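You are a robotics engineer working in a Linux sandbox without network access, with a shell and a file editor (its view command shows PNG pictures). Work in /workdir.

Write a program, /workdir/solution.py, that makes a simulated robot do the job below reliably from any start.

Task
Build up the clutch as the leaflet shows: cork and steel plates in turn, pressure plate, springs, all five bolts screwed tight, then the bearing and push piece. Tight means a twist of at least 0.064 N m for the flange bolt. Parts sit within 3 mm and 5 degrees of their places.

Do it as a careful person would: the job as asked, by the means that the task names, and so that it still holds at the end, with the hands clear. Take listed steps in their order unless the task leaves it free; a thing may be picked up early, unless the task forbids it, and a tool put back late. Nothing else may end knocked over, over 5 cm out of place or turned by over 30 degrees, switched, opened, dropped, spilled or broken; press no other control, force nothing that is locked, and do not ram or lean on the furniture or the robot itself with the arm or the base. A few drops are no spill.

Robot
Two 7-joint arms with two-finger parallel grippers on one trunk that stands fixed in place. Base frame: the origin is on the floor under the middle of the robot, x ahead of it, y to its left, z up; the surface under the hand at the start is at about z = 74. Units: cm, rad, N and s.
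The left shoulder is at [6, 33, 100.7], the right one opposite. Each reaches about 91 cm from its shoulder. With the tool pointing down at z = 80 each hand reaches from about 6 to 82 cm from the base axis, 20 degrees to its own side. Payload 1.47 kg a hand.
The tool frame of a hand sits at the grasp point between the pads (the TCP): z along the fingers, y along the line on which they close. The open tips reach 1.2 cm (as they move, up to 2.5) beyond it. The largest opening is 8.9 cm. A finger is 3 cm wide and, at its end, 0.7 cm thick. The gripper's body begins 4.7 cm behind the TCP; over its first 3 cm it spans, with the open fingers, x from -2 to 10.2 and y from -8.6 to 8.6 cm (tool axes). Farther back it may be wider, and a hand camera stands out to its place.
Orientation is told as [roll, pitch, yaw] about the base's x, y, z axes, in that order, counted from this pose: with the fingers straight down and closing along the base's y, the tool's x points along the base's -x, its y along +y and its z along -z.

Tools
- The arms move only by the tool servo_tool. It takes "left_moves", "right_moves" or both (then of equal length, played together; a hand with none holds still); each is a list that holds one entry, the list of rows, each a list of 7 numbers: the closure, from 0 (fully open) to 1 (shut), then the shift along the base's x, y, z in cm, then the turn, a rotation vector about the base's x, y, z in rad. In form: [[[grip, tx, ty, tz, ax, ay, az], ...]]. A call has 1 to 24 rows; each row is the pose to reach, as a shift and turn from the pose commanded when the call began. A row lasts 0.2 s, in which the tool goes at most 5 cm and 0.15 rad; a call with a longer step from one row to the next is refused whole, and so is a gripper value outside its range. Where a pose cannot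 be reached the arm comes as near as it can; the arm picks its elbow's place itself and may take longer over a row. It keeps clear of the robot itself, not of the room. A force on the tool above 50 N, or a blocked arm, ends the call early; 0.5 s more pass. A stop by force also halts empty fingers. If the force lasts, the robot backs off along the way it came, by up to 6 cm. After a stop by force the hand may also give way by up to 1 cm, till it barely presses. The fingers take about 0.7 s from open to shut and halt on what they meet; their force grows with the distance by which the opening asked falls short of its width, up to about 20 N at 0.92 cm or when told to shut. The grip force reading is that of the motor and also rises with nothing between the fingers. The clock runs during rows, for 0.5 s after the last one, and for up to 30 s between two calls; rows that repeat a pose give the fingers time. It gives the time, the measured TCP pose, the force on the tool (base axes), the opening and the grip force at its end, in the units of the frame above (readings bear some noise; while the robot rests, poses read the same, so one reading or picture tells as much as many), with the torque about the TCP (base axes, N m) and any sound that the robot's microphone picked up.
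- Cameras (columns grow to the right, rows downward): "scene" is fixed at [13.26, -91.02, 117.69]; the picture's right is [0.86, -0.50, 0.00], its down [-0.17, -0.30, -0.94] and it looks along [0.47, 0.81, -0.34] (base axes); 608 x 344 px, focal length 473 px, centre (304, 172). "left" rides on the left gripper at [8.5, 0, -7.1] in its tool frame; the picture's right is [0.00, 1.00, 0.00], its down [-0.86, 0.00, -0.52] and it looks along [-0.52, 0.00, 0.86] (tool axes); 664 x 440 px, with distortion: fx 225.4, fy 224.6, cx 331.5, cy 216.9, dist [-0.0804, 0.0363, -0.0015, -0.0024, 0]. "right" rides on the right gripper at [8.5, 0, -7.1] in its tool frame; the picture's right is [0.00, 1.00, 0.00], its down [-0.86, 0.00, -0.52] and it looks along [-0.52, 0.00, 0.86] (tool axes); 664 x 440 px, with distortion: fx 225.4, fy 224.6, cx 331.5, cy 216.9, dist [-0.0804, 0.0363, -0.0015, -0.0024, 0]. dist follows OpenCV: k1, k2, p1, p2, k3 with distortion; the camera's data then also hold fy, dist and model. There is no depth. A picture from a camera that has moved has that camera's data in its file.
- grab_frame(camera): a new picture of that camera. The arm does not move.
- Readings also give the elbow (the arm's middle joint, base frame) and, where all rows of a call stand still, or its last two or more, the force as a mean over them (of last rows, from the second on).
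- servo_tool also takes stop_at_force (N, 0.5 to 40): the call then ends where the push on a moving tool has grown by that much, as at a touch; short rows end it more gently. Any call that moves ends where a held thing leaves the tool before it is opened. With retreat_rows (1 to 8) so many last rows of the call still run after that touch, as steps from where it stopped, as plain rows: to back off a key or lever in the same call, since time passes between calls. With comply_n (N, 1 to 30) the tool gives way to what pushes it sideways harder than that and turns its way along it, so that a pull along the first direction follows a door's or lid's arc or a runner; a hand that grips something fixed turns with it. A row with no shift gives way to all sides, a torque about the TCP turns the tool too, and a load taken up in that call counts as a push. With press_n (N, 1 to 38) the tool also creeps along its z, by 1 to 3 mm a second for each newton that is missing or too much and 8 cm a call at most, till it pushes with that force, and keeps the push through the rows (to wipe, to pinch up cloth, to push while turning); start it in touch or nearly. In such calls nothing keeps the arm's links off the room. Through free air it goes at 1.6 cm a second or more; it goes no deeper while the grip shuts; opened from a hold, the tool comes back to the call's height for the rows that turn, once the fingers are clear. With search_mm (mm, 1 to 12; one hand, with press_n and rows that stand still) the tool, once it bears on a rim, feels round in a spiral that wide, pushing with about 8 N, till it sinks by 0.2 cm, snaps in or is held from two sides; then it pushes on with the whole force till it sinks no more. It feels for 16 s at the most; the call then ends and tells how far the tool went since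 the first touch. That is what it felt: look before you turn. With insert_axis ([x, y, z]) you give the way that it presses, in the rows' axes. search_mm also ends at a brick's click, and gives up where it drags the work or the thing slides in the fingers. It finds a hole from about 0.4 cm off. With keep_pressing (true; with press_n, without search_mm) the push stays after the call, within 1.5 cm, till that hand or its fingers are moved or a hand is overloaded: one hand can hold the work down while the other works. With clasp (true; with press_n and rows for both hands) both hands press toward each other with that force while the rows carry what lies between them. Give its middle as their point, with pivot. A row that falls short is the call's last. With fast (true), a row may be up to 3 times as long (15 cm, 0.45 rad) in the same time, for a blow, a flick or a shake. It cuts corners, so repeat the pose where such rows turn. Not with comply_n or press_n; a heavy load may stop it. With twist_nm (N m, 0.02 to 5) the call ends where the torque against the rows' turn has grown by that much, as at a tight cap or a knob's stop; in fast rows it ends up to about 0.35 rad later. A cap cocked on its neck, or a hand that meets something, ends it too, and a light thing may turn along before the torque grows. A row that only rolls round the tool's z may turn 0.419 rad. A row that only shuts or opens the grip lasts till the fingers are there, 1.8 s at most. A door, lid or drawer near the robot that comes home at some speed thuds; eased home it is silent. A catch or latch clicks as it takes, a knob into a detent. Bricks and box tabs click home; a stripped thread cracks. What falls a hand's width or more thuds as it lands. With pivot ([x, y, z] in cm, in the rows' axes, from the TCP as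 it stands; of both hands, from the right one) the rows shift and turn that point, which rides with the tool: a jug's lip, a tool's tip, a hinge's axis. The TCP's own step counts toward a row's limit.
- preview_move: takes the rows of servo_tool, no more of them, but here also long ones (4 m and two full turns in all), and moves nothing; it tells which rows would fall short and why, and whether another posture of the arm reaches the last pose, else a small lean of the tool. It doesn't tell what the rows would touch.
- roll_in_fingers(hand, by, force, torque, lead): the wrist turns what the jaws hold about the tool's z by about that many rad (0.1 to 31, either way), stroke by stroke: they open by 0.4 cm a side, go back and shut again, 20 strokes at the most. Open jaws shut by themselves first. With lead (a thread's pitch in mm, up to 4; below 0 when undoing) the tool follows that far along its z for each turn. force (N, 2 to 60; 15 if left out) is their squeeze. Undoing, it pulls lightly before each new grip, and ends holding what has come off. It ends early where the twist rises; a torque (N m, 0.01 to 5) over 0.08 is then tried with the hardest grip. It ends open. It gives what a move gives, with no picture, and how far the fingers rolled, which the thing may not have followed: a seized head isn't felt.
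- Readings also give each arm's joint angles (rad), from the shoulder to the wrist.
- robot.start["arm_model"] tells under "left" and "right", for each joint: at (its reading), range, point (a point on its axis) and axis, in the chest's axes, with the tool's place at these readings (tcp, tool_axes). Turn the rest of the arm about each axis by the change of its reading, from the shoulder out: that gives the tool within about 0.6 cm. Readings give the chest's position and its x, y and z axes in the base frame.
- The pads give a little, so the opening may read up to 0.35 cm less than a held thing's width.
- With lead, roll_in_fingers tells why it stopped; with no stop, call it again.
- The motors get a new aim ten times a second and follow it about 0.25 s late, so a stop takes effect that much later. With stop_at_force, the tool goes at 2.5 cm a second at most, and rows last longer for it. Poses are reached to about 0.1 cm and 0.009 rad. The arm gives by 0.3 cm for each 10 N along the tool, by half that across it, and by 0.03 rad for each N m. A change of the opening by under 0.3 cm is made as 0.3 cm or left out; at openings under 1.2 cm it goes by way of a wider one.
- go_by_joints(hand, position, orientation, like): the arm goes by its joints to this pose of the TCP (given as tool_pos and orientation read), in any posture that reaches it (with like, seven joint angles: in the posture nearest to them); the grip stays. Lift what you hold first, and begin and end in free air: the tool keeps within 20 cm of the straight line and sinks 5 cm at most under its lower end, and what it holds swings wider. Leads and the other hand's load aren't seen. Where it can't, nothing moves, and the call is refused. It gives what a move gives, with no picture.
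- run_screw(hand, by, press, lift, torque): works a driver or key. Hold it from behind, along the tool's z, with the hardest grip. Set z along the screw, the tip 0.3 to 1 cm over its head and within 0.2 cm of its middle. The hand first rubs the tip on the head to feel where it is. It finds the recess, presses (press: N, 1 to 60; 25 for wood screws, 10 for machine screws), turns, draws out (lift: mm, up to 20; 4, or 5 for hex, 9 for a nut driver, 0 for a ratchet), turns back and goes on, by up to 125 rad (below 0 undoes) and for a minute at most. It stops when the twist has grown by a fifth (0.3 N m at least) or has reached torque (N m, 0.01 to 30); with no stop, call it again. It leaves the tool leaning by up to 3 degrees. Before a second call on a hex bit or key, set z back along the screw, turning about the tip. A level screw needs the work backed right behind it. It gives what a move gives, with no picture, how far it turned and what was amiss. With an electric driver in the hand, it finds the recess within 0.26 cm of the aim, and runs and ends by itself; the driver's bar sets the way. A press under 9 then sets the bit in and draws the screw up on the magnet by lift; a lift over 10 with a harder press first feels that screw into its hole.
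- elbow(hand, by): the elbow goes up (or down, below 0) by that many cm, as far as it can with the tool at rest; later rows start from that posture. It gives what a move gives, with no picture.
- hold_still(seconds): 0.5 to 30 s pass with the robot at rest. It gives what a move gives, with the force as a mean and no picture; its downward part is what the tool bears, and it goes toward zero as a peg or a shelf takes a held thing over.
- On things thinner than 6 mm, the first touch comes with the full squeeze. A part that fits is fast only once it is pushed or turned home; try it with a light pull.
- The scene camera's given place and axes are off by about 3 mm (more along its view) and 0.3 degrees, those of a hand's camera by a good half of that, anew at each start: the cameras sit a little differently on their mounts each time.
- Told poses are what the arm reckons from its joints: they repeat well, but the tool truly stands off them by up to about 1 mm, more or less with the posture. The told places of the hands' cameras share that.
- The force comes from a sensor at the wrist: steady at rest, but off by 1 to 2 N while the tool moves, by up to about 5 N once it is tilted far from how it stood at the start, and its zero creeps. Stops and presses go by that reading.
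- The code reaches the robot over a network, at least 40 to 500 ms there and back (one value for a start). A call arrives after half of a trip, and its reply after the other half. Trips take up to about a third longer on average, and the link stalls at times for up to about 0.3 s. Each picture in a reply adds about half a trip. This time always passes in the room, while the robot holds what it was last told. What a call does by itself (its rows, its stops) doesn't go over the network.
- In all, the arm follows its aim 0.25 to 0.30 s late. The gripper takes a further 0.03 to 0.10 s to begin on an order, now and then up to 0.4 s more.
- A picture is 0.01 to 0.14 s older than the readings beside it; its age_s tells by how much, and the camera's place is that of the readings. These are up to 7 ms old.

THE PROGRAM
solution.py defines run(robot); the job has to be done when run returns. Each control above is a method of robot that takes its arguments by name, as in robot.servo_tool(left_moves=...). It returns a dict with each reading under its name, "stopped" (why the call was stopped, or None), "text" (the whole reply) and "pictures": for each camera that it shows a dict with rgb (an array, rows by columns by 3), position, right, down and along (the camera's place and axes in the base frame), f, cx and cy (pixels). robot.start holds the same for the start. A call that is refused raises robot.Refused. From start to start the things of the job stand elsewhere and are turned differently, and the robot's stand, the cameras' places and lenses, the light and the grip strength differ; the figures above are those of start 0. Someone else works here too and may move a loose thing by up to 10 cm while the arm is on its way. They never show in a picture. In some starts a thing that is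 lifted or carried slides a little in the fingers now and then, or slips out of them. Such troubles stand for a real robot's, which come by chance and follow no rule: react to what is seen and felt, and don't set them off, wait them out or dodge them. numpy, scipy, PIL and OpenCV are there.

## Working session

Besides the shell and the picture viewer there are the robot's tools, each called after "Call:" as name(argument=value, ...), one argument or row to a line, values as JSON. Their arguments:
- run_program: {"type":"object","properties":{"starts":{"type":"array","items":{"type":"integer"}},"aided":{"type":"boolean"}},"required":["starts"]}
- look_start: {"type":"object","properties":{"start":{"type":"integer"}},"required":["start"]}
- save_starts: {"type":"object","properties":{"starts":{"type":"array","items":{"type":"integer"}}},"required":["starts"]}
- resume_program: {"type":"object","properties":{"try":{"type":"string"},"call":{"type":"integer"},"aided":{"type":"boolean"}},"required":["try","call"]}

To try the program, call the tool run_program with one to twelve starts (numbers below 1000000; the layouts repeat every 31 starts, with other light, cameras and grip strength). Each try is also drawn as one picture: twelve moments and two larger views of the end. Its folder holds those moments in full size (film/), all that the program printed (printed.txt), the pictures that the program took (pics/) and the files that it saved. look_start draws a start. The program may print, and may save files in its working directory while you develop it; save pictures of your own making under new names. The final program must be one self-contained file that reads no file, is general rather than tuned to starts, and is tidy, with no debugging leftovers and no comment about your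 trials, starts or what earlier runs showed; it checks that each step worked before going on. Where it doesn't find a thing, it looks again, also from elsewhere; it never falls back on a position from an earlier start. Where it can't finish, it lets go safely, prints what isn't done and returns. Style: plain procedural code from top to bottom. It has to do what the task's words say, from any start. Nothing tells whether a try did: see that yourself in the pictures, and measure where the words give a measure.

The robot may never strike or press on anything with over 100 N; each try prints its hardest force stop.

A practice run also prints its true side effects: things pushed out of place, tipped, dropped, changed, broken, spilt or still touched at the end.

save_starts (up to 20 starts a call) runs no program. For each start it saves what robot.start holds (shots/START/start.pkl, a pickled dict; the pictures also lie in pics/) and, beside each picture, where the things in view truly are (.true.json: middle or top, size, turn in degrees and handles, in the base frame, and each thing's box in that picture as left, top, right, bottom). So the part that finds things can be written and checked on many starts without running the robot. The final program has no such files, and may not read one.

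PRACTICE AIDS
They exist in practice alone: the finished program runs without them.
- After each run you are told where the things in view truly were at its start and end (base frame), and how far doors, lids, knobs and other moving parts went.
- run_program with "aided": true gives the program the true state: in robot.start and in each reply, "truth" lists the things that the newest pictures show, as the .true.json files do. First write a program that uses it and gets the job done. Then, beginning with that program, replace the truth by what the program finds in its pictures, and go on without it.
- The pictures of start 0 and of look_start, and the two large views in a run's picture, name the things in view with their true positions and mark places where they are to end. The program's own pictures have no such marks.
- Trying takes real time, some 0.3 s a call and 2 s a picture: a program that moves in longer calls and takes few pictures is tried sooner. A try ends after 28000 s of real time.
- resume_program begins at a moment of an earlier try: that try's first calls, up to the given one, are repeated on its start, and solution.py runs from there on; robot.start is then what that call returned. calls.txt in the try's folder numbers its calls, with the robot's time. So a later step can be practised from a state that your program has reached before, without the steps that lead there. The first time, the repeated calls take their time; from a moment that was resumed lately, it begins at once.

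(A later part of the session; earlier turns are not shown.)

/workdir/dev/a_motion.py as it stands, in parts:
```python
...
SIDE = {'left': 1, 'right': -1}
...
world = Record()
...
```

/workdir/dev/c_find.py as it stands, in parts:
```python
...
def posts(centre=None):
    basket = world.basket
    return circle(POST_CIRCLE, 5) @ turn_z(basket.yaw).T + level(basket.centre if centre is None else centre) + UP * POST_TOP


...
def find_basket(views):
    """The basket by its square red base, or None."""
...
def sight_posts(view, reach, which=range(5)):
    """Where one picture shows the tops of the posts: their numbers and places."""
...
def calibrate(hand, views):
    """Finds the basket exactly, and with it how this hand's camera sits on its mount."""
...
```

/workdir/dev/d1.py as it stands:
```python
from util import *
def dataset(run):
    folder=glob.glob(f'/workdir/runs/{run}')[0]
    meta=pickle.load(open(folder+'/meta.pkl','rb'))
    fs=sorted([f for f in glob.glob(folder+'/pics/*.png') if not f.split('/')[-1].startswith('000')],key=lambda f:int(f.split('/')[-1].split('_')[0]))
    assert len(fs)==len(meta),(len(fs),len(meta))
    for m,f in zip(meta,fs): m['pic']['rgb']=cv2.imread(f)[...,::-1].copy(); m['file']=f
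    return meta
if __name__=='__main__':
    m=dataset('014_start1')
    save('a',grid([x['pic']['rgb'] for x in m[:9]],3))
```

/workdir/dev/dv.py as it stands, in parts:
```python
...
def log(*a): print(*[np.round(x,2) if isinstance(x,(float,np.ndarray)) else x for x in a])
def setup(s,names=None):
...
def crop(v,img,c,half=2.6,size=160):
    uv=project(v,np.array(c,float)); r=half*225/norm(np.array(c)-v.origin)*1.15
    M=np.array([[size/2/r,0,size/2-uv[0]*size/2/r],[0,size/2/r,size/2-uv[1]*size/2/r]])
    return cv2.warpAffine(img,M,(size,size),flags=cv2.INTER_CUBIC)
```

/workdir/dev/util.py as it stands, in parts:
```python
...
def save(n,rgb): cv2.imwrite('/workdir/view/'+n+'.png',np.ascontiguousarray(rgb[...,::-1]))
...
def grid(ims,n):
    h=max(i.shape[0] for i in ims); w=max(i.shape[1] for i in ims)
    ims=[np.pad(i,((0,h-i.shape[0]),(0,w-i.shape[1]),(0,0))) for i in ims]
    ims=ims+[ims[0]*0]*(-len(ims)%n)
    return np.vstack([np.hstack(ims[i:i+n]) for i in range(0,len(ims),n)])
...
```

```bash
cd /workdir; cat dev/b_views.py dev/c_find.py dev/dv.py dev/t8.py
```

```text
# ---------------------------------------------------------------- pictures

# Each material's log(R/G) and log(B/G) against the bench mat's, and their spreads.
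MATERIALS = {'mat': (0, 0, .065, .065), 'grey': (.29, .1, .085, .11), 'blue': (-.15, .6, .17, .16),
             'wood': (.56, -.24, .12, .09), 'red': (1., .08, .22, .13)}

# The hand as boxes in tool axes: x from and to, y from and to, z from and to.
# A finger's y counts from its pad and its z from its tip.
FINGER_BOXES = [(-1.5, 1.5, 0, .7, -4.7, 0), (-.95, .95, .7, 1.35, -4.7, -1.3), (-1., 1., 0, 2.6, -6.5, -3.6)]


def corners(box):
    return np.array([[x, y, z] for x in box[:2] for y in box[2:4] for z in box[4:]], float)


def on_finger(points, sign, opening):
    return (points + [0, opening / 2, tip_reach(opening)]) * [1, sign, 1]


def aim(view, correction):
    """Places a view's camera: where it is told to be, plus a shift and a turn in its own axes."""
    told = np.array([view.told[axis] for axis in ('right', 'down', 'along')]).T
    view.origin = view.told['position'] + told @ correction[:3]
    view.axes = told @ turn(correction[3:])


def project(view, points):
    local = (points - view.origin) @ view.axes
    x, y = (local[..., k] / np.maximum(local[..., 2], .5) for k in (0, 1))
    k1, k2, p1, p2, k3 = view.told['dist']
    r = np.minimum(x * x + y * y, 4)
    gain = 1 + r * (k1 + r * (k2 + r * k3))
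    u = view.told['f'] * (x * gain + 2 * p1 * x * y + p2 * (r + 2 * x * x)) + view.told['cx']
    v = view.told['fy'] * (y * gain + p1 * (r + 2 * y * y) + 2 * p2 * x * y) + view.told['cy']
    return np.stack([u, np.where(local[..., 2] > .5, v, -999)], -1)


def sample(image, pixels):
    """The image's values at the pixels; zero outside of it."""
    grid = pixels.reshape(-1, pixels.shape[-2], 2).astype(np.float32)
    values = cv2.remap(image, grid, None, cv2.INTER_LINEAR)
    return values.reshape(*pixels.shape[:-1], *image.shape[2:]).astype(np.float32)


def paint_hull(view, mask, points):
    pixels = project(view, points)
    if (pixels[:, 1] > -999).all():
        cv2.fillConvexPoly(mask, cv2.convexHull(np.round(pixels * 8).astype(np.int32)), 1, shift=3)


def make_view(hand, picture, tool, opening):
    """A picture with its camera, the pixels that the hand leaves free, and each material's share of every pixel."""
    view = Record(hand=hand, rgb=picture['rgb'], told={k: v for k, v in picture.items() if k != 'rgb'}, tool=tool)
    aim(view, world.correction[hand])
    hidden = np.zeros(view.rgb.shape[:2], np.uint8)
    hidden[364:] = 1
    for box in FINGER_BOXES:
        for sign in (-1, 1):
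            paint_hull(view, hidden, on_finger(corners(box), sign, opening) @ tool[1].T + tool[0])
    view.free = 1 - cv2.dilate(hidden, np.ones((5, 5), np.uint8))
    rgb = cv2.GaussianBlur(view.rgb.astype(np.float32), (0, 0), .8) + 4
    red, blue, light = np.log(rgb[..., 0] / rgb[..., 1]), np.log(rgb[..., 2] / rgb[..., 1]), rgb.mean(2)
    greenish = (red < -.15) & (blue < .08) & (view.free > 0)
    if greenish.sum() > 3000:
        world.mat_colour[hand] = [np.median(x[greenish]) for x in (red, blue, light)]
    red0, blue0, light0 = world.mat_colour[hand]
    noise = (1.5 / light) ** 2
    odds = {name: np.exp(-.5 * np.minimum((red - red0 - a) ** 2 / (sa * sa + noise) + (blue - blue0 - b) ** 2 / (sb * sb + noise), 80))
            for name, (a, b, sa, sb) in MATERIALS.items()}
    total = sum(odds.values())
    view.share = {name: (255 * odd / total).astype(np.uint8) for name, odd in odds.items()}
    view.share['dark'] = (view.share['grey'] * np.clip(3 - 2 * light / light0, 0, 1)).astype(np.uint8)
    return view


# ---------------------------------------------------------------- the things and their shapes

BENCH = 74.
BASE_TOP, WOOD_TOP, RACK_FLOOR = 74.8, 75.4, 74.5
WALL_TOP, POST_TOP, BOSS_TOP = 80.7, 82.65, 82.3
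POST_CIRCLE = 2.9

# Coaxial cylinders (radius, from, to) about a thing's middle; its axis points up once it is fitted.
SHAPES = {'cork': [(6.45, -.15, .15)], 'steel': [(5.9, -.1, .1)], 'plate': [(5.8, -1.6, .2), (1.6, .2, 1.6)],
          'spring': [(.78, -1.6, 1.6)], 'bolt': [(.66, .1, 1.1), (.9, -.1, .1), (.28, -1.1, -.1)],
          'bearing': [(1.3, -.5, .5)], 'push piece': [(.8, 0, 1.2), (.48, -1.2, 0)],
          'basket': [(7.35, 1, 3.8), (6.55, 3.8, 6.8), (3.9, 6.8, 10)], 'base screw': [(.7, 0, .6)]}
RINGS = ('cork', 'steel')
SMALL = ('spring', 'bearing', 'bolt', 'push piece')
REPEATS = {'cork': 8, 'steel': 12, 'plate': 5}
BORE = {'cork': 4.7, 'steel': 4.35}


def thing(kind, centre, axis=UP, yaw=0.):
    return Record(kind=kind, centre=np.array(centre, float), axis=unit(np.array(axis, float)), yaw=yaw, fit=1.)


def attitude(part):
    """A thing's axes: x toward a tab, tooth or hole, z along its axis."""
    across = np.cross(UP, part.axis)
    return turn(unit(across) * np.arctan2(norm(across), part.axis[2]) if norm(across) > 1e-9
                else [PI * (part.axis[2] < 0), 0, 0]) @ turn_z(part.yaw)


def circle(radius, count, z=0.):
    return polar(np.arange(count) * 2 * PI / count, radius) + UP * z


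def hulls(part, grow=0.):
    """Convex pieces that make up a thing, each as points."""
    if part.kind in RINGS:
        outer, low, high = SHAPES[part.kind][0]
        rims = np.stack([circle(r, 24, z) for r in (BORE[part.kind] - grow, outer + grow) for z in (low, high)], 1)
        pieces = np.concatenate([rims, np.roll(rims, 1, 0)], 1)
    else:
        pieces = np.array([np.r_[circle(r + grow, 20, low - grow), circle(r + grow, 20, high + grow)]
                           for r, low, high in SHAPES[part.kind]])
    return pieces @ attitude(part).T + part.centre


def painted(view, parts, grow=0.):
    mask = np.zeros(view.free.shape, np.uint8)
    for part in parts:
        for piece in hulls(part, grow):
            paint_hull(view, mask, piece)
    return mask


def fixtures():
    basket = world.basket
    screws = circle(9.9, 4, BASE_TOP - BENCH) @ turn_z(basket.yaw + PI / 4).T + basket.centre
    return [basket] + [thing('base screw', p) for p in screws]


def posts(centre=None):
    basket = world.basket
    return circle(POST_CIRCLE, 5) @ turn_z(basket.yaw).T + level(basket.centre if centre is None else centre) + UP * POST_TOP


# ---------------------------------------------------------------- maps of the bench from several pictures

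CELL = .25


def map_points(z):
    return np.dstack([*np.mgrid[24:100:CELL, -76:72:CELL], np.full((int(76 / CELL), int(148 / CELL)), z)])


def cell_of(points):
    index = np.round((points[..., :2] - [24, -76]) / CELL).astype(int)
    return index[..., 0].clip(0, int(76 / CELL) - 1), index[..., 1].clip(0, int(148 / CELL) - 1)


def bench_map(views, images, masks, points):
    """The mean of one image per view over points, near views counting most, and the number of views behind it."""
    total, weight, count = 0, 1e-9, 0
    for view, image, mask in zip(views, images, masks):
        pixels = project(view, points)
        distance = norm(points - view.origin)
        seen = (sample(mask, pixels) > .5) & (distance < 1.75 * (view.origin[2] - BENCH))
        total, weight, count = total + seen * sample(image, pixels) / 255 / distance ** 2, weight + seen / distance ** 2, count + seen
    return (total / weight).astype(np.float32), count


def band_mean(image, inner, outer):
    reach = int(outer / CELL) + 1
    radius = np.hypot(*np.mgrid[-reach:reach + 1, -reach:reach + 1]) * CELL
    kernel = ((radius >= inner) & (radius <= outer)).astype(np.float32)
    return cv2.filter2D(image, -1, kernel / kernel.sum())


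def peaks(score, points, least, apart, most):
    score, found = score.copy(), []
    while len(found) < most and score.max() > least:
        best = np.unravel_index(score.argmax(), score.shape)
        found.append((float(score[best]), points[best]))
        score[norm(level(points - points[best])) < apart] = 0
    return found


def find_basket(views):
    """The basket by its square red base, or None."""
    points = map_points(BASE_TOP)
    red, mat = (bench_map(views, [v.share[name] for v in views], [v.free for v in views], points)[0] for name in ('red', 'mat'))
    offsets = np.dstack(np.mgrid[-11:11.1:CELL, -11:11.1:CELL])
    best = (0, None)
    for yaw in np.arange(-PI / 4, PI / 4, PI / 36):
        square = abs(offsets @ turn_z(yaw)[:2, :2]).max(2)
        inside, around = (square < 8.5) & (norm(offsets) > 7.5), (square > 8.5) & (square < 10)
        score = cv2.filter2D(red - mat, -1, inside / inside.sum()) - cv2.filter2D(red, -1, around / around.sum())
        for value, p in peaks(score, points, .15, 10, 1):
            best = max(best, (value, thing('basket', level(p) + UP * BENCH, yaw=yaw)), key=lambda b: b[0])
    log('basket score', best[0])  #D
    return best[1]


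def bore_contrast(view, places):
    """How much each place looks like a post's top: a light rim round a dark bore."""
    light = np.log(view.rgb.mean(2, dtype=np.float32) + 15)
    rim, bore = (sample(light, project(view, places[..., None, :] + circle(r, 10))) for r in (.39, .15))
    seen = sample(view.free, project(view, places[..., None, :] + circle(.5, 4))).min(-1)
    return np.clip(rim - bore, -.3, .6).mean(-1) * seen


def sight_posts(view, reach, which=range(5)):
    """Where one picture shows the tops of the posts: their numbers and places."""
    places = posts()[list(which)]
    for half, together in ((reach, True), (.1, False)):
        steps = np.linspace(-half, half, 2 * int(max(half / .06, 8)) + 1)
        shifts = np.stack([*np.meshgrid(steps, steps), np.zeros((len(steps),) * 2)], -1).reshape(-1, 3)
        score = bore_contrast(view, places[:, None] + shifts)
        places = places + shifts[score.sum(0).argmax() if together else score.argmax(1)]
    clear = score.max(1) > .15
    log('  bores', score.max(1))  #D
    return np.array(which)[clear], places[clear]


def calibrate(hand, views):
    """Finds the basket exactly, and with it how this hand's camera sits on its mount."""
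    start, yaw = world.basket.centre.copy(), world.basket.yaw
    sightings = [(view, *sight_posts(view, 1.2)) for view in views]
    sightings = [(view, numbers, project(view, places)) for view, numbers, places in sightings if len(numbers) > 3]
    if len(sightings) < 2:
        return False

    def misfit(x):
        world.basket.centre, world.basket.yaw = start + [*x[6:8], 0], yaw + x[8]
        errors = [x[:3] / .25, x[3:6] / .004]
        for view, numbers, pixels in sightings:
            aim(view, x[:6])
            errors.append((project(view, posts()[numbers]) - pixels).ravel() / .5)
        return np.concatenate(errors)

    result = least_squares(misfit, np.zeros(9), loss='soft_l1', x_scale=[1, 1, 1, .03, .03, .03, 1, 1, .1])
    good = np.median(abs(misfit(result.x))) < 1.5
    log('calibrate', hand, result.x[:3], result.x[3:6] * 57.3, world.basket.centre, world.basket.yaw * 57.3, np.median(abs(misfit(result.x))), len(sightings))  #D
    if good:
        world.correction[hand] = result.x[:6]
    else:
        world.basket.centre, world.basket.yaw = start, yaw
    return good
from d1 import *
import time
for f in ('a_motion','b_views','c_find','d_plan'):
    try: exec(open(f'/workdir/dev/{f}.py').read())
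    except FileNotFoundError: pass
np.set_printoptions(precision=2,suppress=True,linewidth=200)
def log(*a): print(*[np.round(x,2) if isinstance(x,(float,np.ndarray)) else x for x in a])
def setup(s,names=None):
    run=glob.glob(f'/workdir/runs/01[45]_start{s}')[0]
    st=load(s); world.start=st; world.arms=st['arm_model']; world.chest=np.array(st['chest position']); world.readings=dict(st)
    world.correction={h:np.zeros(6) for h in SIDE}; world.mat_colour={h:[-.32,-.12,80] for h in SIDE}
    V=[]
    for m in dataset(run.split('/')[-1]):
        if names and not any(m['name'].startswith(n) for n in names): continue
        v=make_view(m['hand'],m['pic'],m['pose'],m['gap']); v.name=m['name']; V.append(v)
    return V,pickle.load(open(run+'/truth.pkl','rb'))['truth']
def colours(v):
    c={'mat':(0,70,0),'grey':(255,255,255),'blue':(0,80,255),'wood':(170,120,20),'red':(255,0,0)}
    return (sum(v.share[k][...,None]/255.*np.array(c[k]) for k in c)*(.4+.6*v.free[...,None])).astype(np.uint8)
def crop(v,img,c,half=2.6,size=160):
    uv=project(v,np.array(c,float)); r=half*225/norm(np.array(c)-v.origin)*1.15
    M=np.array([[size/2/r,0,size/2-uv[0]*size/2/r],[0,size/2/r,size/2-uv[1]*size/2/r]])
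    return cv2.warpAffine(img,M,(size,size),flags=cv2.INTER_CUBIC)
from dv import *
for s in (1,2,5,9,10,12,13,15,18,19,20,22,27,30):
    V,T=setup(s,('survey','cal')); print('==',s)
    t=time.time(); b0=find_basket([make_view(h,world.start['pictures'][h],pose(h),8.88) for h in SIDE]); 
    world.basket=find_basket([v for v in V if v.name=='survey']); print(b0 and (b0.centre,round(b0.yaw,2)),world.basket.centre,round(world.basket.yaw,2),round(time.time()-t,1))
    _l=log; 
    def log(*a):
        if 'bores' not in a[0]: _l(*a)
    for h in SIDE: calibrate(h,[v for v in V if v.name=='cal' and v.hand==h])
    log=_l
```

```bash
cd /workdir; cat dev/e7.py dev/d1.py dev/util.py; cat dev/v1.py
```

```text
def cross(hand,p,R,opening=None):
    if opening is not None: world.closure[hand]=float(np.clip(1-opening/WIDEST,0,1))
    path=swing_path(hand,p,R)
    follow(hand,path,fast=True)
    p1,R1=pose(hand); e=norm(p1-p); a=norm(turn_vector(R@R1.T)); dq=abs(joints(hand)-posture(hand,p,R)).max()
    if e>.3 or a>.02 or dq>.9: log('cross',hand,p,'err',e,a,'dq',dq,joints(hand),posture(hand,p,R))
def shot(hand,name):
    r=world.robot.grab_frame(camera=hand); pic=r['pictures'][hand]
    world.n+=1
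    world.meta.append({'name':name,'hand':hand,'pic':{k:v for k,v in pic.items() if k!='rgb'},'pose':pose(hand),'gap':gap(hand),'truth':r.get('truth')})
    pickle.dump(world.meta,open('meta.pkl','wb'))
    for t in r.get('truth') or []:
        if not any(o['name']==t['name'] and norm(np.array(o['centre'])-t['centre'])<.3 for o in world.truth): world.truth.append(t)
    return pic
def view_pose(hand,target,dist,yaw,tips=86):
    az=heading(target-shoulder(hand))
    for lean in (0,.15,.3,.45,.6,.8):
        for d in (dist,dist+2,dist+4,dist+7,dist+10):
            R=turn(-polar(az+PI/2,lean))@turn_z(az+PI+yaw)@POINTING_DOWN
            p=target-R@(unit(CAMERA_LOOKS+[.1,0,0])*d+CAMERA_AT)
            pts=np.array([[0,0,2.5],[10.5,0,-5],[10,0,-10],[0,8,-4],[0,-8,-4],[-4,0,-10]])@R.T+p
            if pts[:,2].min()<tips: continue
            if (pts[:,0]-(world.C[0]+21.5)-(pts[:,2]-74)*.45>0).any(): break
            if posture(hand,p,R) is not None: return p,R
            break
def park(hand):
    cross(hand,np.array([36,42.*SIDE[hand],97]),turn_z(1.6*SIDE[hand])@POINTING_DOWN)
def run(robot):
    world.robot=robot; world.readings=dict(robot.start); world.arms=robot.start['arm_model']; world.chest=np.array(robot.start['chest position'])
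    world.closure={'left':0.,'right':0.}; world.n=0; world.meta=[]; world.truth=list(robot.start['truth'])
    for h in SIDE:
        if not go_by_joints(h,np.array([36,42.*SIDE[h],100]),turn_z(1.6*SIDE[h])@POINTING_DOWN): park(h)
    pic=robot.start['pictures']['right']; rgb=pic['rgb'].astype(float)
    g=np.mgrid[45:75:.25,-35:30:.25].reshape(2,-1).T; P=np.c_[g,np.full(len(g),74.8)]; d=P-pic['position']; z=d@pic['along']; x=d@pic['right']/z; y=d@pic['down']/z; r=x*x+y*y; k=1-.08*r+.036*r*r
    c=rgb[np.clip((pic['fy']*y*k+pic['cy']).astype(int),0,439),np.clip((pic['f']*x*k+pic['cx']).astype(int),0,663)]
    red=(c[:,0]>1.55*c[:,1])&(c[:,0]>1.5*c[:,2])&(c[:,1]<1.3*c[:,2])
    sc={(cx,cy):(red&(abs(g-[cx,cy]).max(1)<8.5)).sum() for cx in (56.5,61.5) for cy in range(-20,20,5)}
    world.C=np.array([*max(sc,key=sc.get),80.]); log('basket',world.C)
    for h in SIDE:
        s=SIDE[h]
        for x,y in ((50,42),(70,42),(70,14),(50,14)):
            cam=np.array([x,y*s+world.C[1]*.5,103.]); R=turn_z(PI)@turn([0,.547,0])@POINTING_DOWN
            p=cam-R@CAMERA_AT
            if posture(h,p,R) is None: log('no survey pose',h,cam); continue
            cross(h,p,R,opening=2.8); shot(h,'survey')
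        for yaw,dist in ((-1.8,15),(0,22),(1.8,15)):
            v=view_pose(h,world.C+UP*2.6,dist,yaw)
            if v is None: log('no cal',h,yaw); continue
            cross(h,*v); shot(h,'cal')
        park(h)
    done=[]
    for h in SIDE:
        while True:
            small=[t for t in world.truth if 'plate' not in t['name'] and not any(t is d for d in done) and (t['centre'][1]>0)==(h=='left')]
            if not small: break
            t=min(small,key=lambda t:norm(np.array(t['centre'])-pose(h)[0])); done.append(t)
            c=np.array(t['centre']); n=0
            sides=[(-1.2,-1.7,-2.2,-2.6),(1.2,1.7,2.2,2.6)]
            if len(done)%2: sides=sides[::-1]
            for yaws in sides:
                for yaw in yaws:
                    v=view_pose(h,c,18,yaw)
                    if v: cross(h,*v,opening=2.8); shot(h,'close %s %s'%(t['name'],t['centre'])); n+=1; break
            if n<2: log('few views',t)
        park(h)
    pickle.dump({'C':world.C,'truth':world.truth},open('truth.pkl','wb'))
from util import *
def dataset(run):
    folder=glob.glob(f'/workdir/runs/{run}')[0]
    meta=pickle.load(open(folder+'/meta.pkl','rb'))
    fs=sorted([f for f in glob.glob(folder+'/pics/*.png') if not f.split('/')[-1].startswith('000')],key=lambda f:int(f.split('/')[-1].split('_')[0]))
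    assert len(fs)==len(meta),(len(fs),len(meta))
    for m,f in zip(meta,fs): m['pic']['rgb']=cv2.imread(f)[...,::-1].copy(); m['file']=f
    return meta
if __name__=='__main__':
    m=dataset('014_start1')
    save('a',grid([x['pic']['rgb'] for x in m[:9]],3))
import pickle, json, glob, numpy as np, cv2
def load(s): return pickle.load(open(f'/workdir/shots/{s}/start.pkl','rb'))
def truth(s):
    out=[]
    for c in ('scene','right','left'):
        for t in json.load(open(f'/workdir/shots/{s}/pics/000_{c}.true.json'))['things']:
            if not any(o['name']==t['name'] and o['centre']==t['centre'] for o in out): out.append(t)
    return out
def save(n,rgb): cv2.imwrite('/workdir/view/'+n+'.png',np.ascontiguousarray(rgb[...,::-1]))
def pk(run,pat): return [pickle.load(open(f,'rb')) for f in sorted(glob.glob(f'/workdir/runs/{run}*/**/{pat}',recursive=True))]
def up(im,k): return cv2.resize(im,None,fx=k,fy=k,interpolation=cv2.INTER_CUBIC)
def grid(ims,n):
    h=max(i.shape[0] for i in ims); w=max(i.shape[1] for i in ims)
    ims=[np.pad(i,((0,h-i.shape[0]),(0,w-i.shape[1]),(0,0))) for i in ims]
    ims=ims+[ims[0]*0]*(-len(ims)%n)
    return np.vstack([np.hstack(ims[i:i+n]) for i in range(0,len(ims),n)])
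def proj(pic,P):
    d=np.asarray(P,float)-pic['position']
    z=d@pic['along']; z=np.where(z<0.1,0.1,z); x=d@pic['right']/z; y=d@pic['down']/z
    if 'dist' in pic:
        k1,k2,p1,p2,k3=pic['dist']; r=x*x+y*y; g=1+k1*r+k2*r*r+k3*r**3
        x,y=x*g+2*p1*x*y+p2*(r+2*x*x), y*g+p1*(r+2*y*y)+2*p2*x*y
    return np.stack([pic['f']*x+pic['cx'],pic.get('fy',pic['f'])*y+pic['cy']],-1)
def ortho(pic,c,z,half,res=0.025,img=None):
    g=np.arange(-half,half+1e-6,res); X,Y=np.meshgrid(g,g,indexing='ij')
    uv=proj(pic,np.stack([c[0]+X,c[1]+Y,X*0+z],-1)).astype(np.float32)
    return cv2.remap(pic['rgb'] if img is None else img,uv[...,0],uv[...,1],cv2.INTER_CUBIC)
def ticks(im,half,res=0.025):
    im=im.copy()
    for k in range(-int(half),int(half)+1):
        for j in range(-int(half),int(half)+1):
            cv2.drawMarker(im,(int(round((k+half)/res)),int(round((j+half)/res))),(255,255,0) if k or j else (255,0,0),cv2.MARKER_CROSS,5)
    return im
def ray(pic,uv):
    K=np.array([[pic['f'],0,pic['cx']],[0,pic.get('fy',pic['f']),pic['cy']],[0,0,1]])
    n=cv2.undistortPointsIter(np.array(uv,float).reshape(-1,1,2),K,np.array(pic.get('dist',np.zeros(5)),float),None,None,(3,30,1e-8)).reshape(-1,2)
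    d=n[:,:1]*pic['right']+n[:,1:]*pic['down']+pic['along']
    return d/np.linalg.norm(d,axis=1,keepdims=True)
def tri(obs):
    A=np.zeros((3,3));b=np.zeros(3)
    for pic,uv in obs:
        d=ray(pic,uv)[0]; M=np.eye(3)-np.outer(d,d); A+=M; b+=M@pic['position']
    p=np.linalg.solve(A,b)
    return p,[np.round(proj(pic,p)-uv,1) for pic,uv in obs]
from scipy.optimize import least_squares
from scipy.ndimage import gaussian_filter1d, map_coordinates
def unit(v): return v/np.linalg.norm(v,axis=-1,keepdims=True)
def circle(r,n,z=0.,a0=0.):
    a=a0+np.arange(n)*2*np.pi/n; return np.stack([r*np.cos(a),r*np.sin(a),z+0*a],1)
class View:
    def __init__(s,pic,tool=None,gap=8.88,fix=np.zeros(6)):
        s.pic=pic; s.rgb=pic['rgb'].astype(np.float32); s.gap=gap; s.tool=tool; s.set(fix)
    def set(s,fix):
        A=np.array([s.pic['right'],s.pic['down'],s.pic['along']],float).T
        s.pos=np.array(s.pic['position'])+A@fix[:3]; s.A=A@rot(fix[3:])
    def project(s,P):
        c=(P-s.pos)@s.A; z=np.maximum(c[...,2],.5); x=c[...,0]/z; y=c[...,1]/z; p=s.pic
        k1,k2,p1,p2,k3=p['dist']; r=np.minimum(x*x+y*y,4); g=1+k1*r+k2*r*r+k3*r**3
        return np.stack([p['f']*(x*g+2*p1*x*y+p2*(r+2*x*x))+p['cx'],p['fy']*(y*g+p1*(r+2*y*y)+2*p2*x*y)+p['cy']],-1)
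    def sample(s,uv,img=None):
        img=s.rgb if img is None else img
        m=uv.reshape(-1,uv.shape[-2],2).astype(np.float32)
        return cv2.remap(img,m,None,cv2.INTER_LINEAR,borderMode=cv2.BORDER_REPLICATE).reshape(*uv.shape[:-1],*img.shape[2:])
    def free(s):
        if not hasattr(s,'mask'):
            m=np.ones(s.rgb.shape[:2],np.uint8); m[368:]=0; g=s.gap/2; tip=tip_reach(s.gap); p,R=s.tool
            for sg in (-1,1):
                for (y0,y1,z0),(y2,y3,z1),x in (((0,.7,0),(0,.75,-2.1),1.5),((0,1.35,-2.1),(0,1.35,-4.7),1.5),((0,2.2,-3.6),(-1,5,-7),1.9)):
                    c=[[sx*x,sg*(g+y),tip+z] for sx in(-1,1) for y,z in((y0,z0),(y1,z0),(y2,z1),(y3,z1))]
                    cv2.fillConvexPoly(m,cv2.convexHull(s.project(np.array(c)@R.T+p).round().astype(np.int32)),0)
            s.mask=cv2.erode(m,np.ones((7,7),np.uint8),borderValue=0).astype(np.float32)
        return s.mask
def tip_reach(gap): return np.interp(gap,[0,1.8,3.6,5.3,7,8.9],[2.48,2.54,2.48,2.28,1.9,1.26])
def ring_outline(kind):
    n,r0,r1,w=(8,5.9,6.45,.6) if kind=='cork' else (12,4.7,4.35,.4)
    P=[];N=[]
    for r,sg in ((5.9,1),(4.7,-1)):
        c=circle(r,96,a0=.03)
        if r==r0: c=c[np.abs(np.sin((np.arctan2(c[:,1],c[:,0])+np.pi/n)%(2*np.pi/n)-np.pi/n))*r>w+.15]
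        P+=list(c); N+=list(sg*c/r)
    for k in range(n):
        R=rz(2*np.pi*k/n); m=np.sqrt(r0**2-w*w)
        for y in (-.4*w,.4*w): P.append(R@[r1,y,0]); N.append(R@[np.sign(r1-r0),0,0])
        for sg in(-1,1):
            for f in(.4,.55,.7): P.append(R@[m+f*(r1-m),sg*w,0]); N.append(R@[0,sg,0])
    return np.array(P),np.array(N)
def find_edges(v,P,N,reach):
    uv=v.project(P); n=v.project(P+.02*N)-uv
    t=unit(v.project(P+.02*np.cross(N,v.up))-uv); m=np.stack([t[:,1],-t[:,0]],1); n=m*np.sign((m*n).sum(1))[:,None]
    s=np.arange(-reach-2,reach+2.01,.25)
    prof=sum(v.sample(uv[:,None]+s[None,:,None]*n[:,None]+k*t[:,None]) for k in(-.8,0,.8))/3
    g=np.linalg.norm(gaussian_filter1d(prof,2.4,axis=1,order=1),axis=2)*4
    peak=(g>=np.roll(g,1,1))&(g>np.roll(g,-1,1))&(np.abs(s)<=reach)
    sc=np.sqrt(g)*peak*np.exp(-.5*(s/reach)**2); k=sc.argmax(1).clip(1,len(s)-2); i=np.arange(len(P))
    a,b,c=g[i,k-1],g[i,k],g[i,k+1]
    off=s[k]+.25*np.clip(.5*(a-c)/np.minimum(a-2*b+c,-1e-6),-1,1)
    w=np.minimum(b/8,1)*(sc.max(1)>0)*(v.sample(uv[None],v.free())[0]>.9)
    return uv+off[:,None]*n,n,w
def ring_edges(v,kind,c,R,reach):
    P,N=ring_outline(kind); W=P@R.T+c; M=N@R.T
    k=(unit(v.pos-W)*M).sum(1)<.12
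    v.up=R[:,2]
    return (P[k],*find_edges(v,W[k],M[k],reach))
```

View /workdir/start0/pics/000_scene.png

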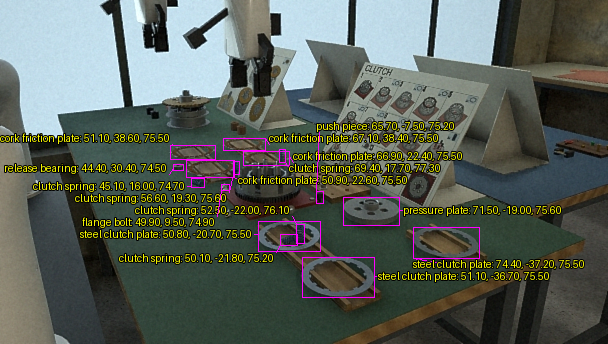

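```bash
cd /workdir/dev; cat > t9.py <<'EOF'
from dv import *
V,T=setup(1,('survey','cal'))
S=[v for v in V if v.name=='survey']; Cs=[v for v in V if v.name=='cal']
save('a',grid([S[2].rgb,S[7].rgb,Cs[0].rgb,Cs[4].rgb],2))
for t in T: print(t['name'],t['centre'],{k:v for k,v in t.items() if k not in('name','centre','box')})
EOF
python t9.py; cat m1.py | cut -c1-200 | head -120
```

```text
import numpy as np, cv2, pickle, time
from scipy.spatial.transform import Rotation as Rot
R0 = np.diag([-1., 1., -1.]); UP=np.array([0,0,1.])
S = {}
def log(*a):
    open('log.txt','a').write('%.0f '%S['r'].get('time',0)+' '.join(str(np.round(x,3)) if isinstance(x,(np.ndarray,float)) else str(x) for x in a)+'\n')
def rot(v): return cv2.Rodrigues(np.asarray(v,float))[0]
def rz(a): return rot([0,0,a])
def ry(a): return rot([0,a,0])
def rx(a): return rot([a,0,0])
def rv(R): return Rot.from_matrix(R).as_rotvec()
def pol(a,r=1.): return np.array([r*np.cos(a),r*np.sin(a),0])
def init(robot):
    S['robot']=robot; S['r']=dict(robot.start); S['n']=0
    S['grip']={h:(1. if S['r'][h+'_gripper_force']>5 else 1-S['r'][h+'_finger_gap']/8.88) for h in('left','right')}
    S['arm']=robot.start.get('arm_model') or pickle.loads(ARM)
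def upd(r):
    S['r'].update(r); return r
def pose(h):
    r=S['r']; return np.array(r[h+'_tool_pos']), Rot.from_euler('xyz',r[h+'_orientation']).as_matrix()@R0
def fk(h,q):
    m=S['arm'][h]; R=np.eye(3); t=np.array([0,0,100.7]); P=[];A=[]
    for i in range(7):
        p=R@m['point'][i]+t; a=R@m['axis'][i]; P.append(p);A.append(a)
        Q=rot(a*(q[i]-m['at'][i])); R=Q@R; t=Q@(t-p)+p
    return R@m['tcp']+t,R@np.array(m['tool_axes']).T,np.array(P),np.array(A)
def ik(h,p,R):
    s=1 if h=='right' else -1
    rng=np.array(S['arm'][h]['range']); az=np.arctan2(p[1]+33*s,p[0]-6)
    q=np.array([s*az,.4,0,1.6,0,1.2,0]); Q=fk(h,q)[1]
    w=Q.T@R; q[6]=np.arctan2(w[1,0]-w[0,1],w[0,0]+w[1,1])*np.sign(fk(h,q)[3][6]@Q[:,2])
    for k in range(60):
        x,Q,P,A=fk(h,q)
        e=np.r_[(p-x)/30,rv(R@Q.T)]
        if np.linalg.norm(e)<1e-4: break
        J=np.vstack([np.cross(A,x-P).T/30,A.T])*[1,1,.1,1,1,1,1]
        dq=J.T@np.linalg.solve(J@J.T+1e-4*np.eye(6),e)*[1,1,.1,1,1,1,1]
        q=q+dq*min(1,.4/max(1e-9,abs(dq).max())); q[6]=(q[6]+np.pi)%(2*np.pi)-np.pi
    ok=np.linalg.norm(e)<1e-3 and (q>rng[:,0]+.1).all() and (q<rng[:,1]-.1).all()
    return q,ok
def travel(h,p,R):
    q,ok=ik(h,np.array(p,float),R)
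    if not ok: log('IK not ok',q)
    r=upd(S['robot'].go_by_joints(hand=h,position=[float(x) for x in p],orientation=[float(x) for x in Rot.from_matrix(R@R0).as_euler('xyz')],like=[float(x) for x in q]))
    return r
def move(h,p=None,R=None,gap=None,step=4.,astep=.14,hold=0,**kw):
    p0,Ra=pose(h)
    p=p0 if p is None else np.array(p,float); R=Ra if R is None else R
    if gap is not None: S['grip'][h]=float(np.clip(1-gap/8.88,0,1))
    d=p-p0; w=rv(R@Ra.T)
    n=int(min(24-hold,max(1,np.ceil(np.linalg.norm(d)/step),np.ceil(np.linalg.norm(w)/astep))))
    rows=[[S['grip'][h],*(d*(i+1)/n),*(w*(i+1)/n)] for i in range(n)]; rows+=[rows[-1]]*hold
    r=upd(S['robot'].servo_tool(**{h+'_moves':[[[float(x) for x in row] for row in rows]]},**kw))
    if r['stopped']: log('  stopped',r['stopped'][:110])
    return r
def st(h,n=''):
    r=S['r']; log(n,r[h+'_tool_pos'],r[h+'_orientation'],'gap',r[h+'_finger_gap'],r[h+'_gripper_force'],'F',r[h+'_contact_force'],r[h+'_ft_torque'])
def extra(r):
    log('   ',[l for l in r['text'].split('\n') if not any(k in l.split(':')[0] for k in('time','left_','right_','chest','joints allow'))])
def fine(h,p,R,tol=.05):
    for k in range(4):
        p0,Ra=pose(h)
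        if np.linalg.norm(p-p0)<tol and np.linalg.norm(rv(R@Ra.T))<.006: break
        g=1 if np.linalg.norm(p-p0)>.3 else .6
        move(h,p0+g*(p-p0),rot(g*rv(R@Ra.T))@Ra)
def go(h,p,R,gap=None,safe=92):
    p0,Ra=pose(h)
    if p0[2]<safe-2: move(h,[p0[0],p0[1],safe])
    travel(h,[p[0],p[1],max(safe,p[2])],R)
    return move(h,p,R,gap)
def shot(h,name=''):
    r=S['robot'].grab_frame(camera=h)
    pic=r['pictures'][h]
    pickle.dump({'pic':pic,'r':{k:v for k,v in S['r'].items() if k not in('pictures',)},'truth':r.get('truth')},open('p%03d_%s_%s.pkl'%(S['n'],h,name),'wb')); S['n']+=1
    S['truth']=r.get('truth')
    return pic
def near(name,p):
    T=[t for t in S['truth'] or [] if name in t['name']]
    if T:
        t=min(T,key=lambda t:np.linalg.norm(np.array(t['centre'])-p)); log('   TRUTH',t['name'],t['centre'],t['yaw'],t['tilt'],t['foot_top_z']); return t
CAM=np.array([8.5,0,-7.1])
def look(h,target,dist,yaw=0.,pitch=0.,name='',gap=None):
    R=rz(yaw)@ry(pitch)@R0
    go(h,np.array(target)-R@np.array([-.52,0,.854])*dist-R@CAM,R,gap)
    return shot(h,name)
ARM=b'\x80\x04\x95\xad\x06\x00\x00\x00\x00\x00\x00}\x94(\x8c\x04left\x94}\x94(\x8c\x02at\x94]\x94(G?\xe7\xcf\x18\x00\xa7\xc5\xacG\xbf\xdc\xdf\xf8"\xbb\xec\xabG\xbf\xd7\x1cm\x1e\x10\x8c?G@\x01\x1aQ\x19Traceback (most recent call last):
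  File "/workdir/dev/t9.py", line 4, in <module>
    save('a',grid([S[2].rgb,S[7].rgb,Cs[0].rgb,Cs[4].rgb],2))
                            ~^^^
IndexError: list index out of range
```

View /workdir/view/a.png

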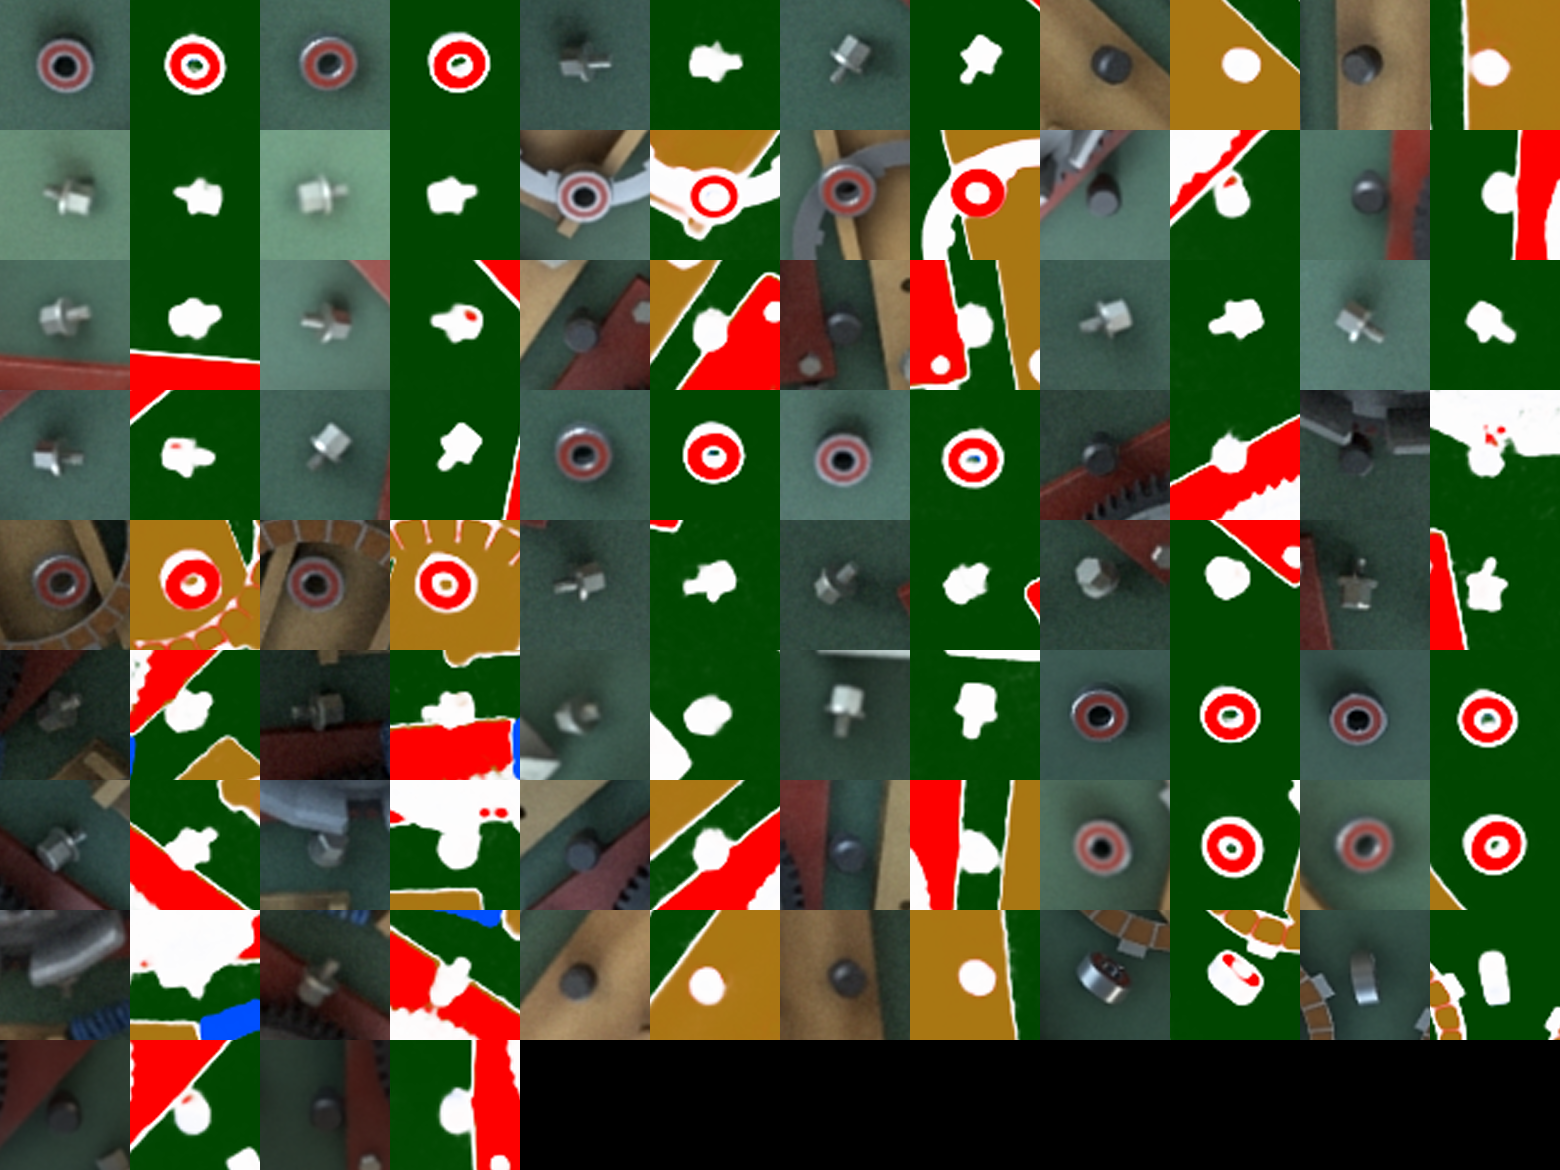

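```bash
cd /workdir/dev; sed -i 's/setup(1,/setup(5,/' t9.py; python t9.py | cut -c1-170
```

```text
cork friction plate [51.3, 25.7, 75.5] {'size': [12.9, 12.9, 0.3], 'yaw': -88.0, 'tilt': 0, 'foot_top_z': [75.4, 75.7]}
steel clutch plate [53.8, -13.0, 75.5] {'size': [11.8, 11.8, 0.2], 'yaw': -80.0, 'tilt': 0, 'foot_top_z': [75.4, 75.6]}
cork friction plate [50.8, 41.7, 75.5] {'size': [12.9, 12.9, 0.3], 'yaw': -62.0, 'tilt': 0, 'foot_top_z': [75.4, 75.7]}
steel clutch plate [53.6, -29.0, 75.5] {'size': [11.8, 11.8, 0.2], 'yaw': -58.0, 'tilt': 0, 'foot_top_z': [75.4, 75.6]}
cork friction plate [67.2, 26.2, 75.5] {'size': [12.9, 12.9, 0.3], 'yaw': -35.0, 'tilt': 0, 'foot_top_z': [75.4, 75.7]}
steel clutch plate [82.0, -31.9, 75.5] {'size': [11.8, 11.8, 0.2], 'yaw': -42.0, 'tilt': 0, 'foot_top_z': [75.4, 75.6]}
cork friction plate [66.8, 42.2, 75.5] {'size': [12.9, 12.9, 0.3], 'yaw': -10.0, 'tilt': 0, 'foot_top_z': [75.4, 75.7]}
pressure plate [73.3, -14.6, 75.6] {'size': [11.6, 11.6, 3.2], 'yaw': -85.0, 'tilt': 0, 'foot_top_z': [74.0, 77.2]}
clutch spring [58.9, 13.1, 76.4] {'size': [1.6, 1.6, 3.2], 'yaw': -64.0, 'tilt': 0, 'foot_top_z': [74.8, 78.0]}
clutch spring [52.1, 33.3, 76.1] {'size': [1.6, 1.6, 3.2], 'yaw': 130.0, 'tilt': 0, 'foot_top_z': [74.5, 77.7]}
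clutch spring [59.0, 38.7, 75.6] {'size': [1.6, 1.6, 3.2], 'yaw': 174.0, 'tilt': 0, 'foot_top_z': [74.0, 77.2]}
clutch spring [50.9, 25.7, 75.2] {'size': [1.6, 1.6, 3.2], 'yaw': 40.0, 'tilt': 90, 'foot_top_z': [74.2, 76.2]}
clutch spring [50.2, -3.0, 74.7] {'size': [1.6, 1.6, 3.2], 'yaw': -83.0, 'tilt': 90, 'foot_top_z': [73.7, 75.7]}
release bearing [76.1, 34.7, 74.5] {'size': [2.6, 2.6, 1.0], 'yaw': -153.0, 'tilt': 0, 'foot_top_z': [74.0, 75.0]}
push piece [82.0, 1.0, 75.4] {'size': [1.6, 1.6, 2.4], 'yaw': -90.0, 'tilt': 0, 'foot_top_z': [74.2, 76.6]}
flange bolt [49.3, 11.8, 74.9] {'size': [1.8, 1.8, 2.2], 'yaw': 7.0, 'tilt': 108, 'foot_top_z': [73.7, 76.1]}
```

View /workdir/view/a.png

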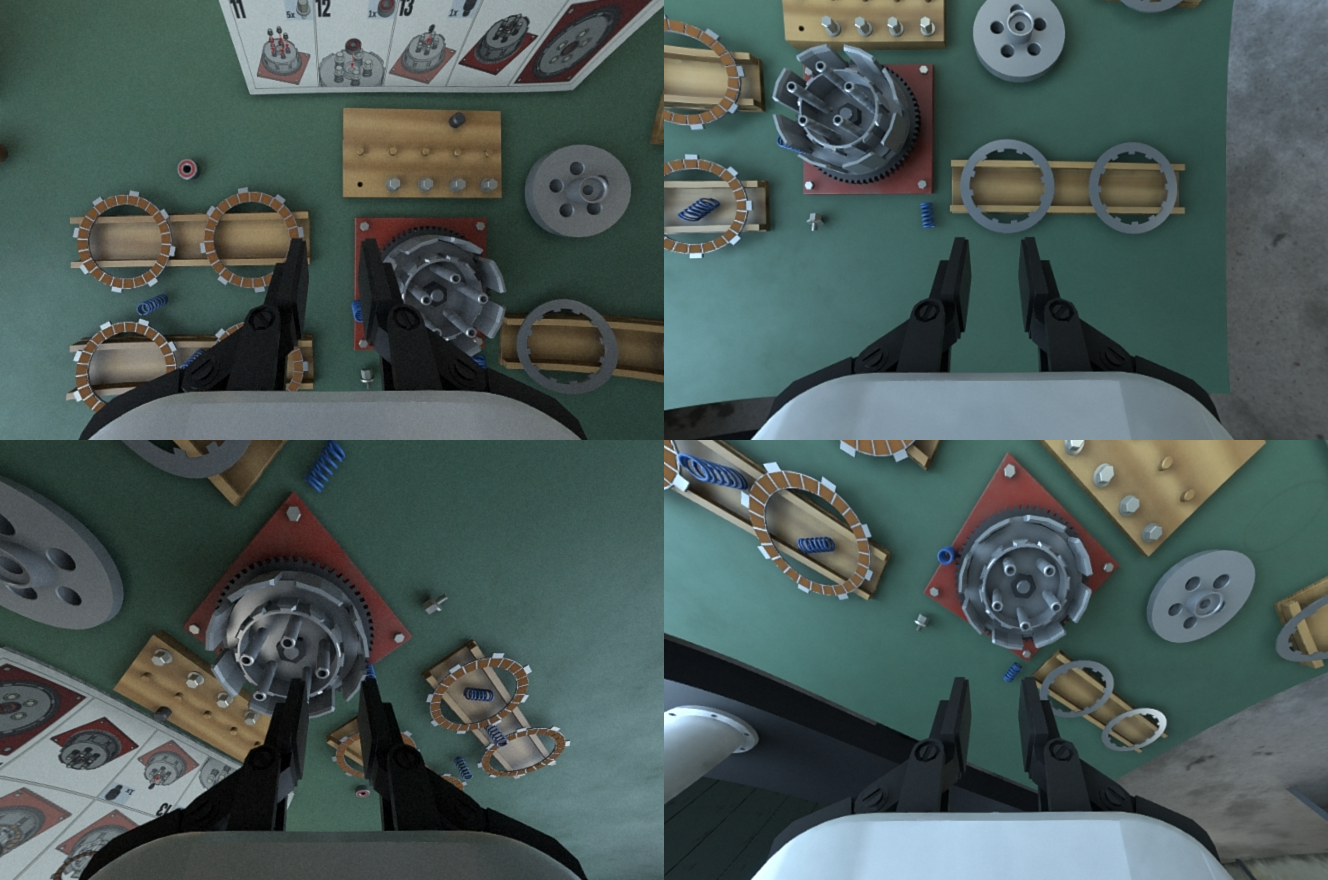

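```bash
cd /workdir/dev; python - <<'EOF'
import re
s=open('c_find.py').read()
s=s.replace("return np.clip(rim - bore, -.3, .6).mean(-1) * seen","return np.tanh(rim - bore).mean(-1) * seen")
s=s.replace("for r in (.39, .15))","for r in (.38, .19))")
s=s.replace("    log('  bores', score.max(1))  #D\n","")
open('c_find.py','w').write(s)
EOF
cat > t8.py <<'EOF'
from dv import *
import sys
for s in (5,9,10,12,13,15,18,19,20,22,27,30):
    V,T=setup(s,('survey','cal'))
    _l=log; log=lambda *a:None
    world.basket=find_basket([v for v in V if v.name=='survey']); log=_l
    for h in SIDE: calibrate(h,[v for v in V if v.name=='cal' and v.hand==h])
    if s==5:
        ims=[]
        for v in V:
            if v.name=='cal':
                n,pl=sight_posts(v,.3); im=up(v.rgb,1)
                for p in posts(): ims.append(crop(v,v.rgb,p,half=1,size=120)); cv2.drawMarker(ims[-1],(60,60),(255,0,0),cv2.MARKER_CROSS,8)
        save('a',grid(ims,10))
EOF
python t8.py
```

```text
basket score 0.63
calibrate left [-0.07  0.21  0.04] [ 0.14 -0.05 -0.01] [61.62  5.01 74.  ] 0.06 0.23 3
calibrate right [ 0.    0.19 -0.51] [ 0.13  0.17 -0.02] [61.7   5.12 74.  ] 0.21 0.25 3
basket score 0.61
calibrate left [-0.09  0.07 -0.39] [ 0.05  0.1  -0.03] [ 61.56 -14.99  74.  ] 0.06 0.29 3
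calibrate right [-0.07  0.2  -0.42] [-0.12  0.04 -0.05] [ 61.67 -14.85  74.  ] 0.11 0.26 3
basket score 0.66
calibrate left [-0.03  0.14 -0.01] [-0.12  0.13  0.03] [56.53  0.03 74.  ] -0.1 0.18 3
calibrate right [-0.1   0.23 -0.06] [ 0.02  0.03 -0.01] [56.48  0.02 74.  ] -0.08 0.2 3
basket score 0.63
calibrate left [-0.01  0.13 -0.4 ] [0.12 0.04 0.01] [ 56.53 -14.88  74.  ] -0.01 0.2 3
calibrate right [-0.07  0.01 -0.37] [-0.14 -0.08 -0.02] [ 56.37 -14.91  74.  ] 0.01 0.18 3
basket score 0.64
calibrate left [-0.03  0.08 -0.56] [0.17 0.13 0.01] [ 56.46 -15.    74.  ] 0.13 0.36 3
calibrate right [-0.05 -0.09 -0.09] [0.03 0.08 0.  ] [ 56.58 -14.86  74.  ] -0.03 0.2 3
basket score 0.62
calibrate left [ 0.02  0.15 -0.38] [-0.04 -0.04  0.04] [61.62 -9.97 74.  ] -0.1 0.25 3
calibrate right [ 0.06  0.1  -0.47] [ 0.29  0.05 -0.05] [61.57 -9.87 74.  ] -0.17 0.36 3
basket score 0.6
calibrate left [ 0.08  0.12 -0.55] [ 0.14  0.06 -0.01] [ 56.55 -14.96  74.  ] 0.07 0.47 3
calibrate right [ 0.04  0.05 -0.55] [-0.04  0.39  0.01] [ 56.47 -15.12  74.  ] -0.08 0.26 3
basket score 0.62
calibrate left [ 0.19  0.11 -0.5 ] [ 0.15 -0.11 -0.01] [ 56.49 -14.9   74.  ] -0.22 0.19 3
calibrate right [-0.08  0.02 -0.45] [-0.09  0.11  0.02] [ 56.44 -14.95  74.  ] 0.04 0.09 3
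basket score 0.71
calibrate left [-0.08  0.13 -0.07] [-0.08  0.05  0.01] [ 56.55 -14.93  74.  ] 0.09 0.18 3
calibrate right [-0.    0.11 -0.25] [-0.02  0.14  0.01] [ 56.49 -14.84  74.  ] 0.18 0.21 3
basket score 0.68
calibrate left [ 0.04  0.08 -0.38] [-0.06 -0.19  0.01] [56.51  0.04 74.  ] -0.04 0.18 3
calibrate right [-0.1   0.02 -0.33] [0.02 0.19 0.01] [56.38  0.05 74.  ] -0.21 0.23 3
basket score 0.65
calibrate left [0.25 0.24 0.03] [ 0.17  0.06 -0.04] [61.7  15.02 74.  ] 0.22 0.27 3
calibrate right [-0.03  0.1  -0.32] [ 0.12  0.27 -0.04] [61.69 15.05 74.  ] 0.16 0.26 3
basket score 0.57
calibrate left [ 0.22  0.1  -0.28] [0.07 0.05 0.04] [61.68 -4.91 74.  ] 0.03 0.29 3
calibrate right [-0.01 -0.07 -0.14] [ 0.06  0.12 -0.04] [61.68 -5.01 74.  ] 0.03 0.23 3
```

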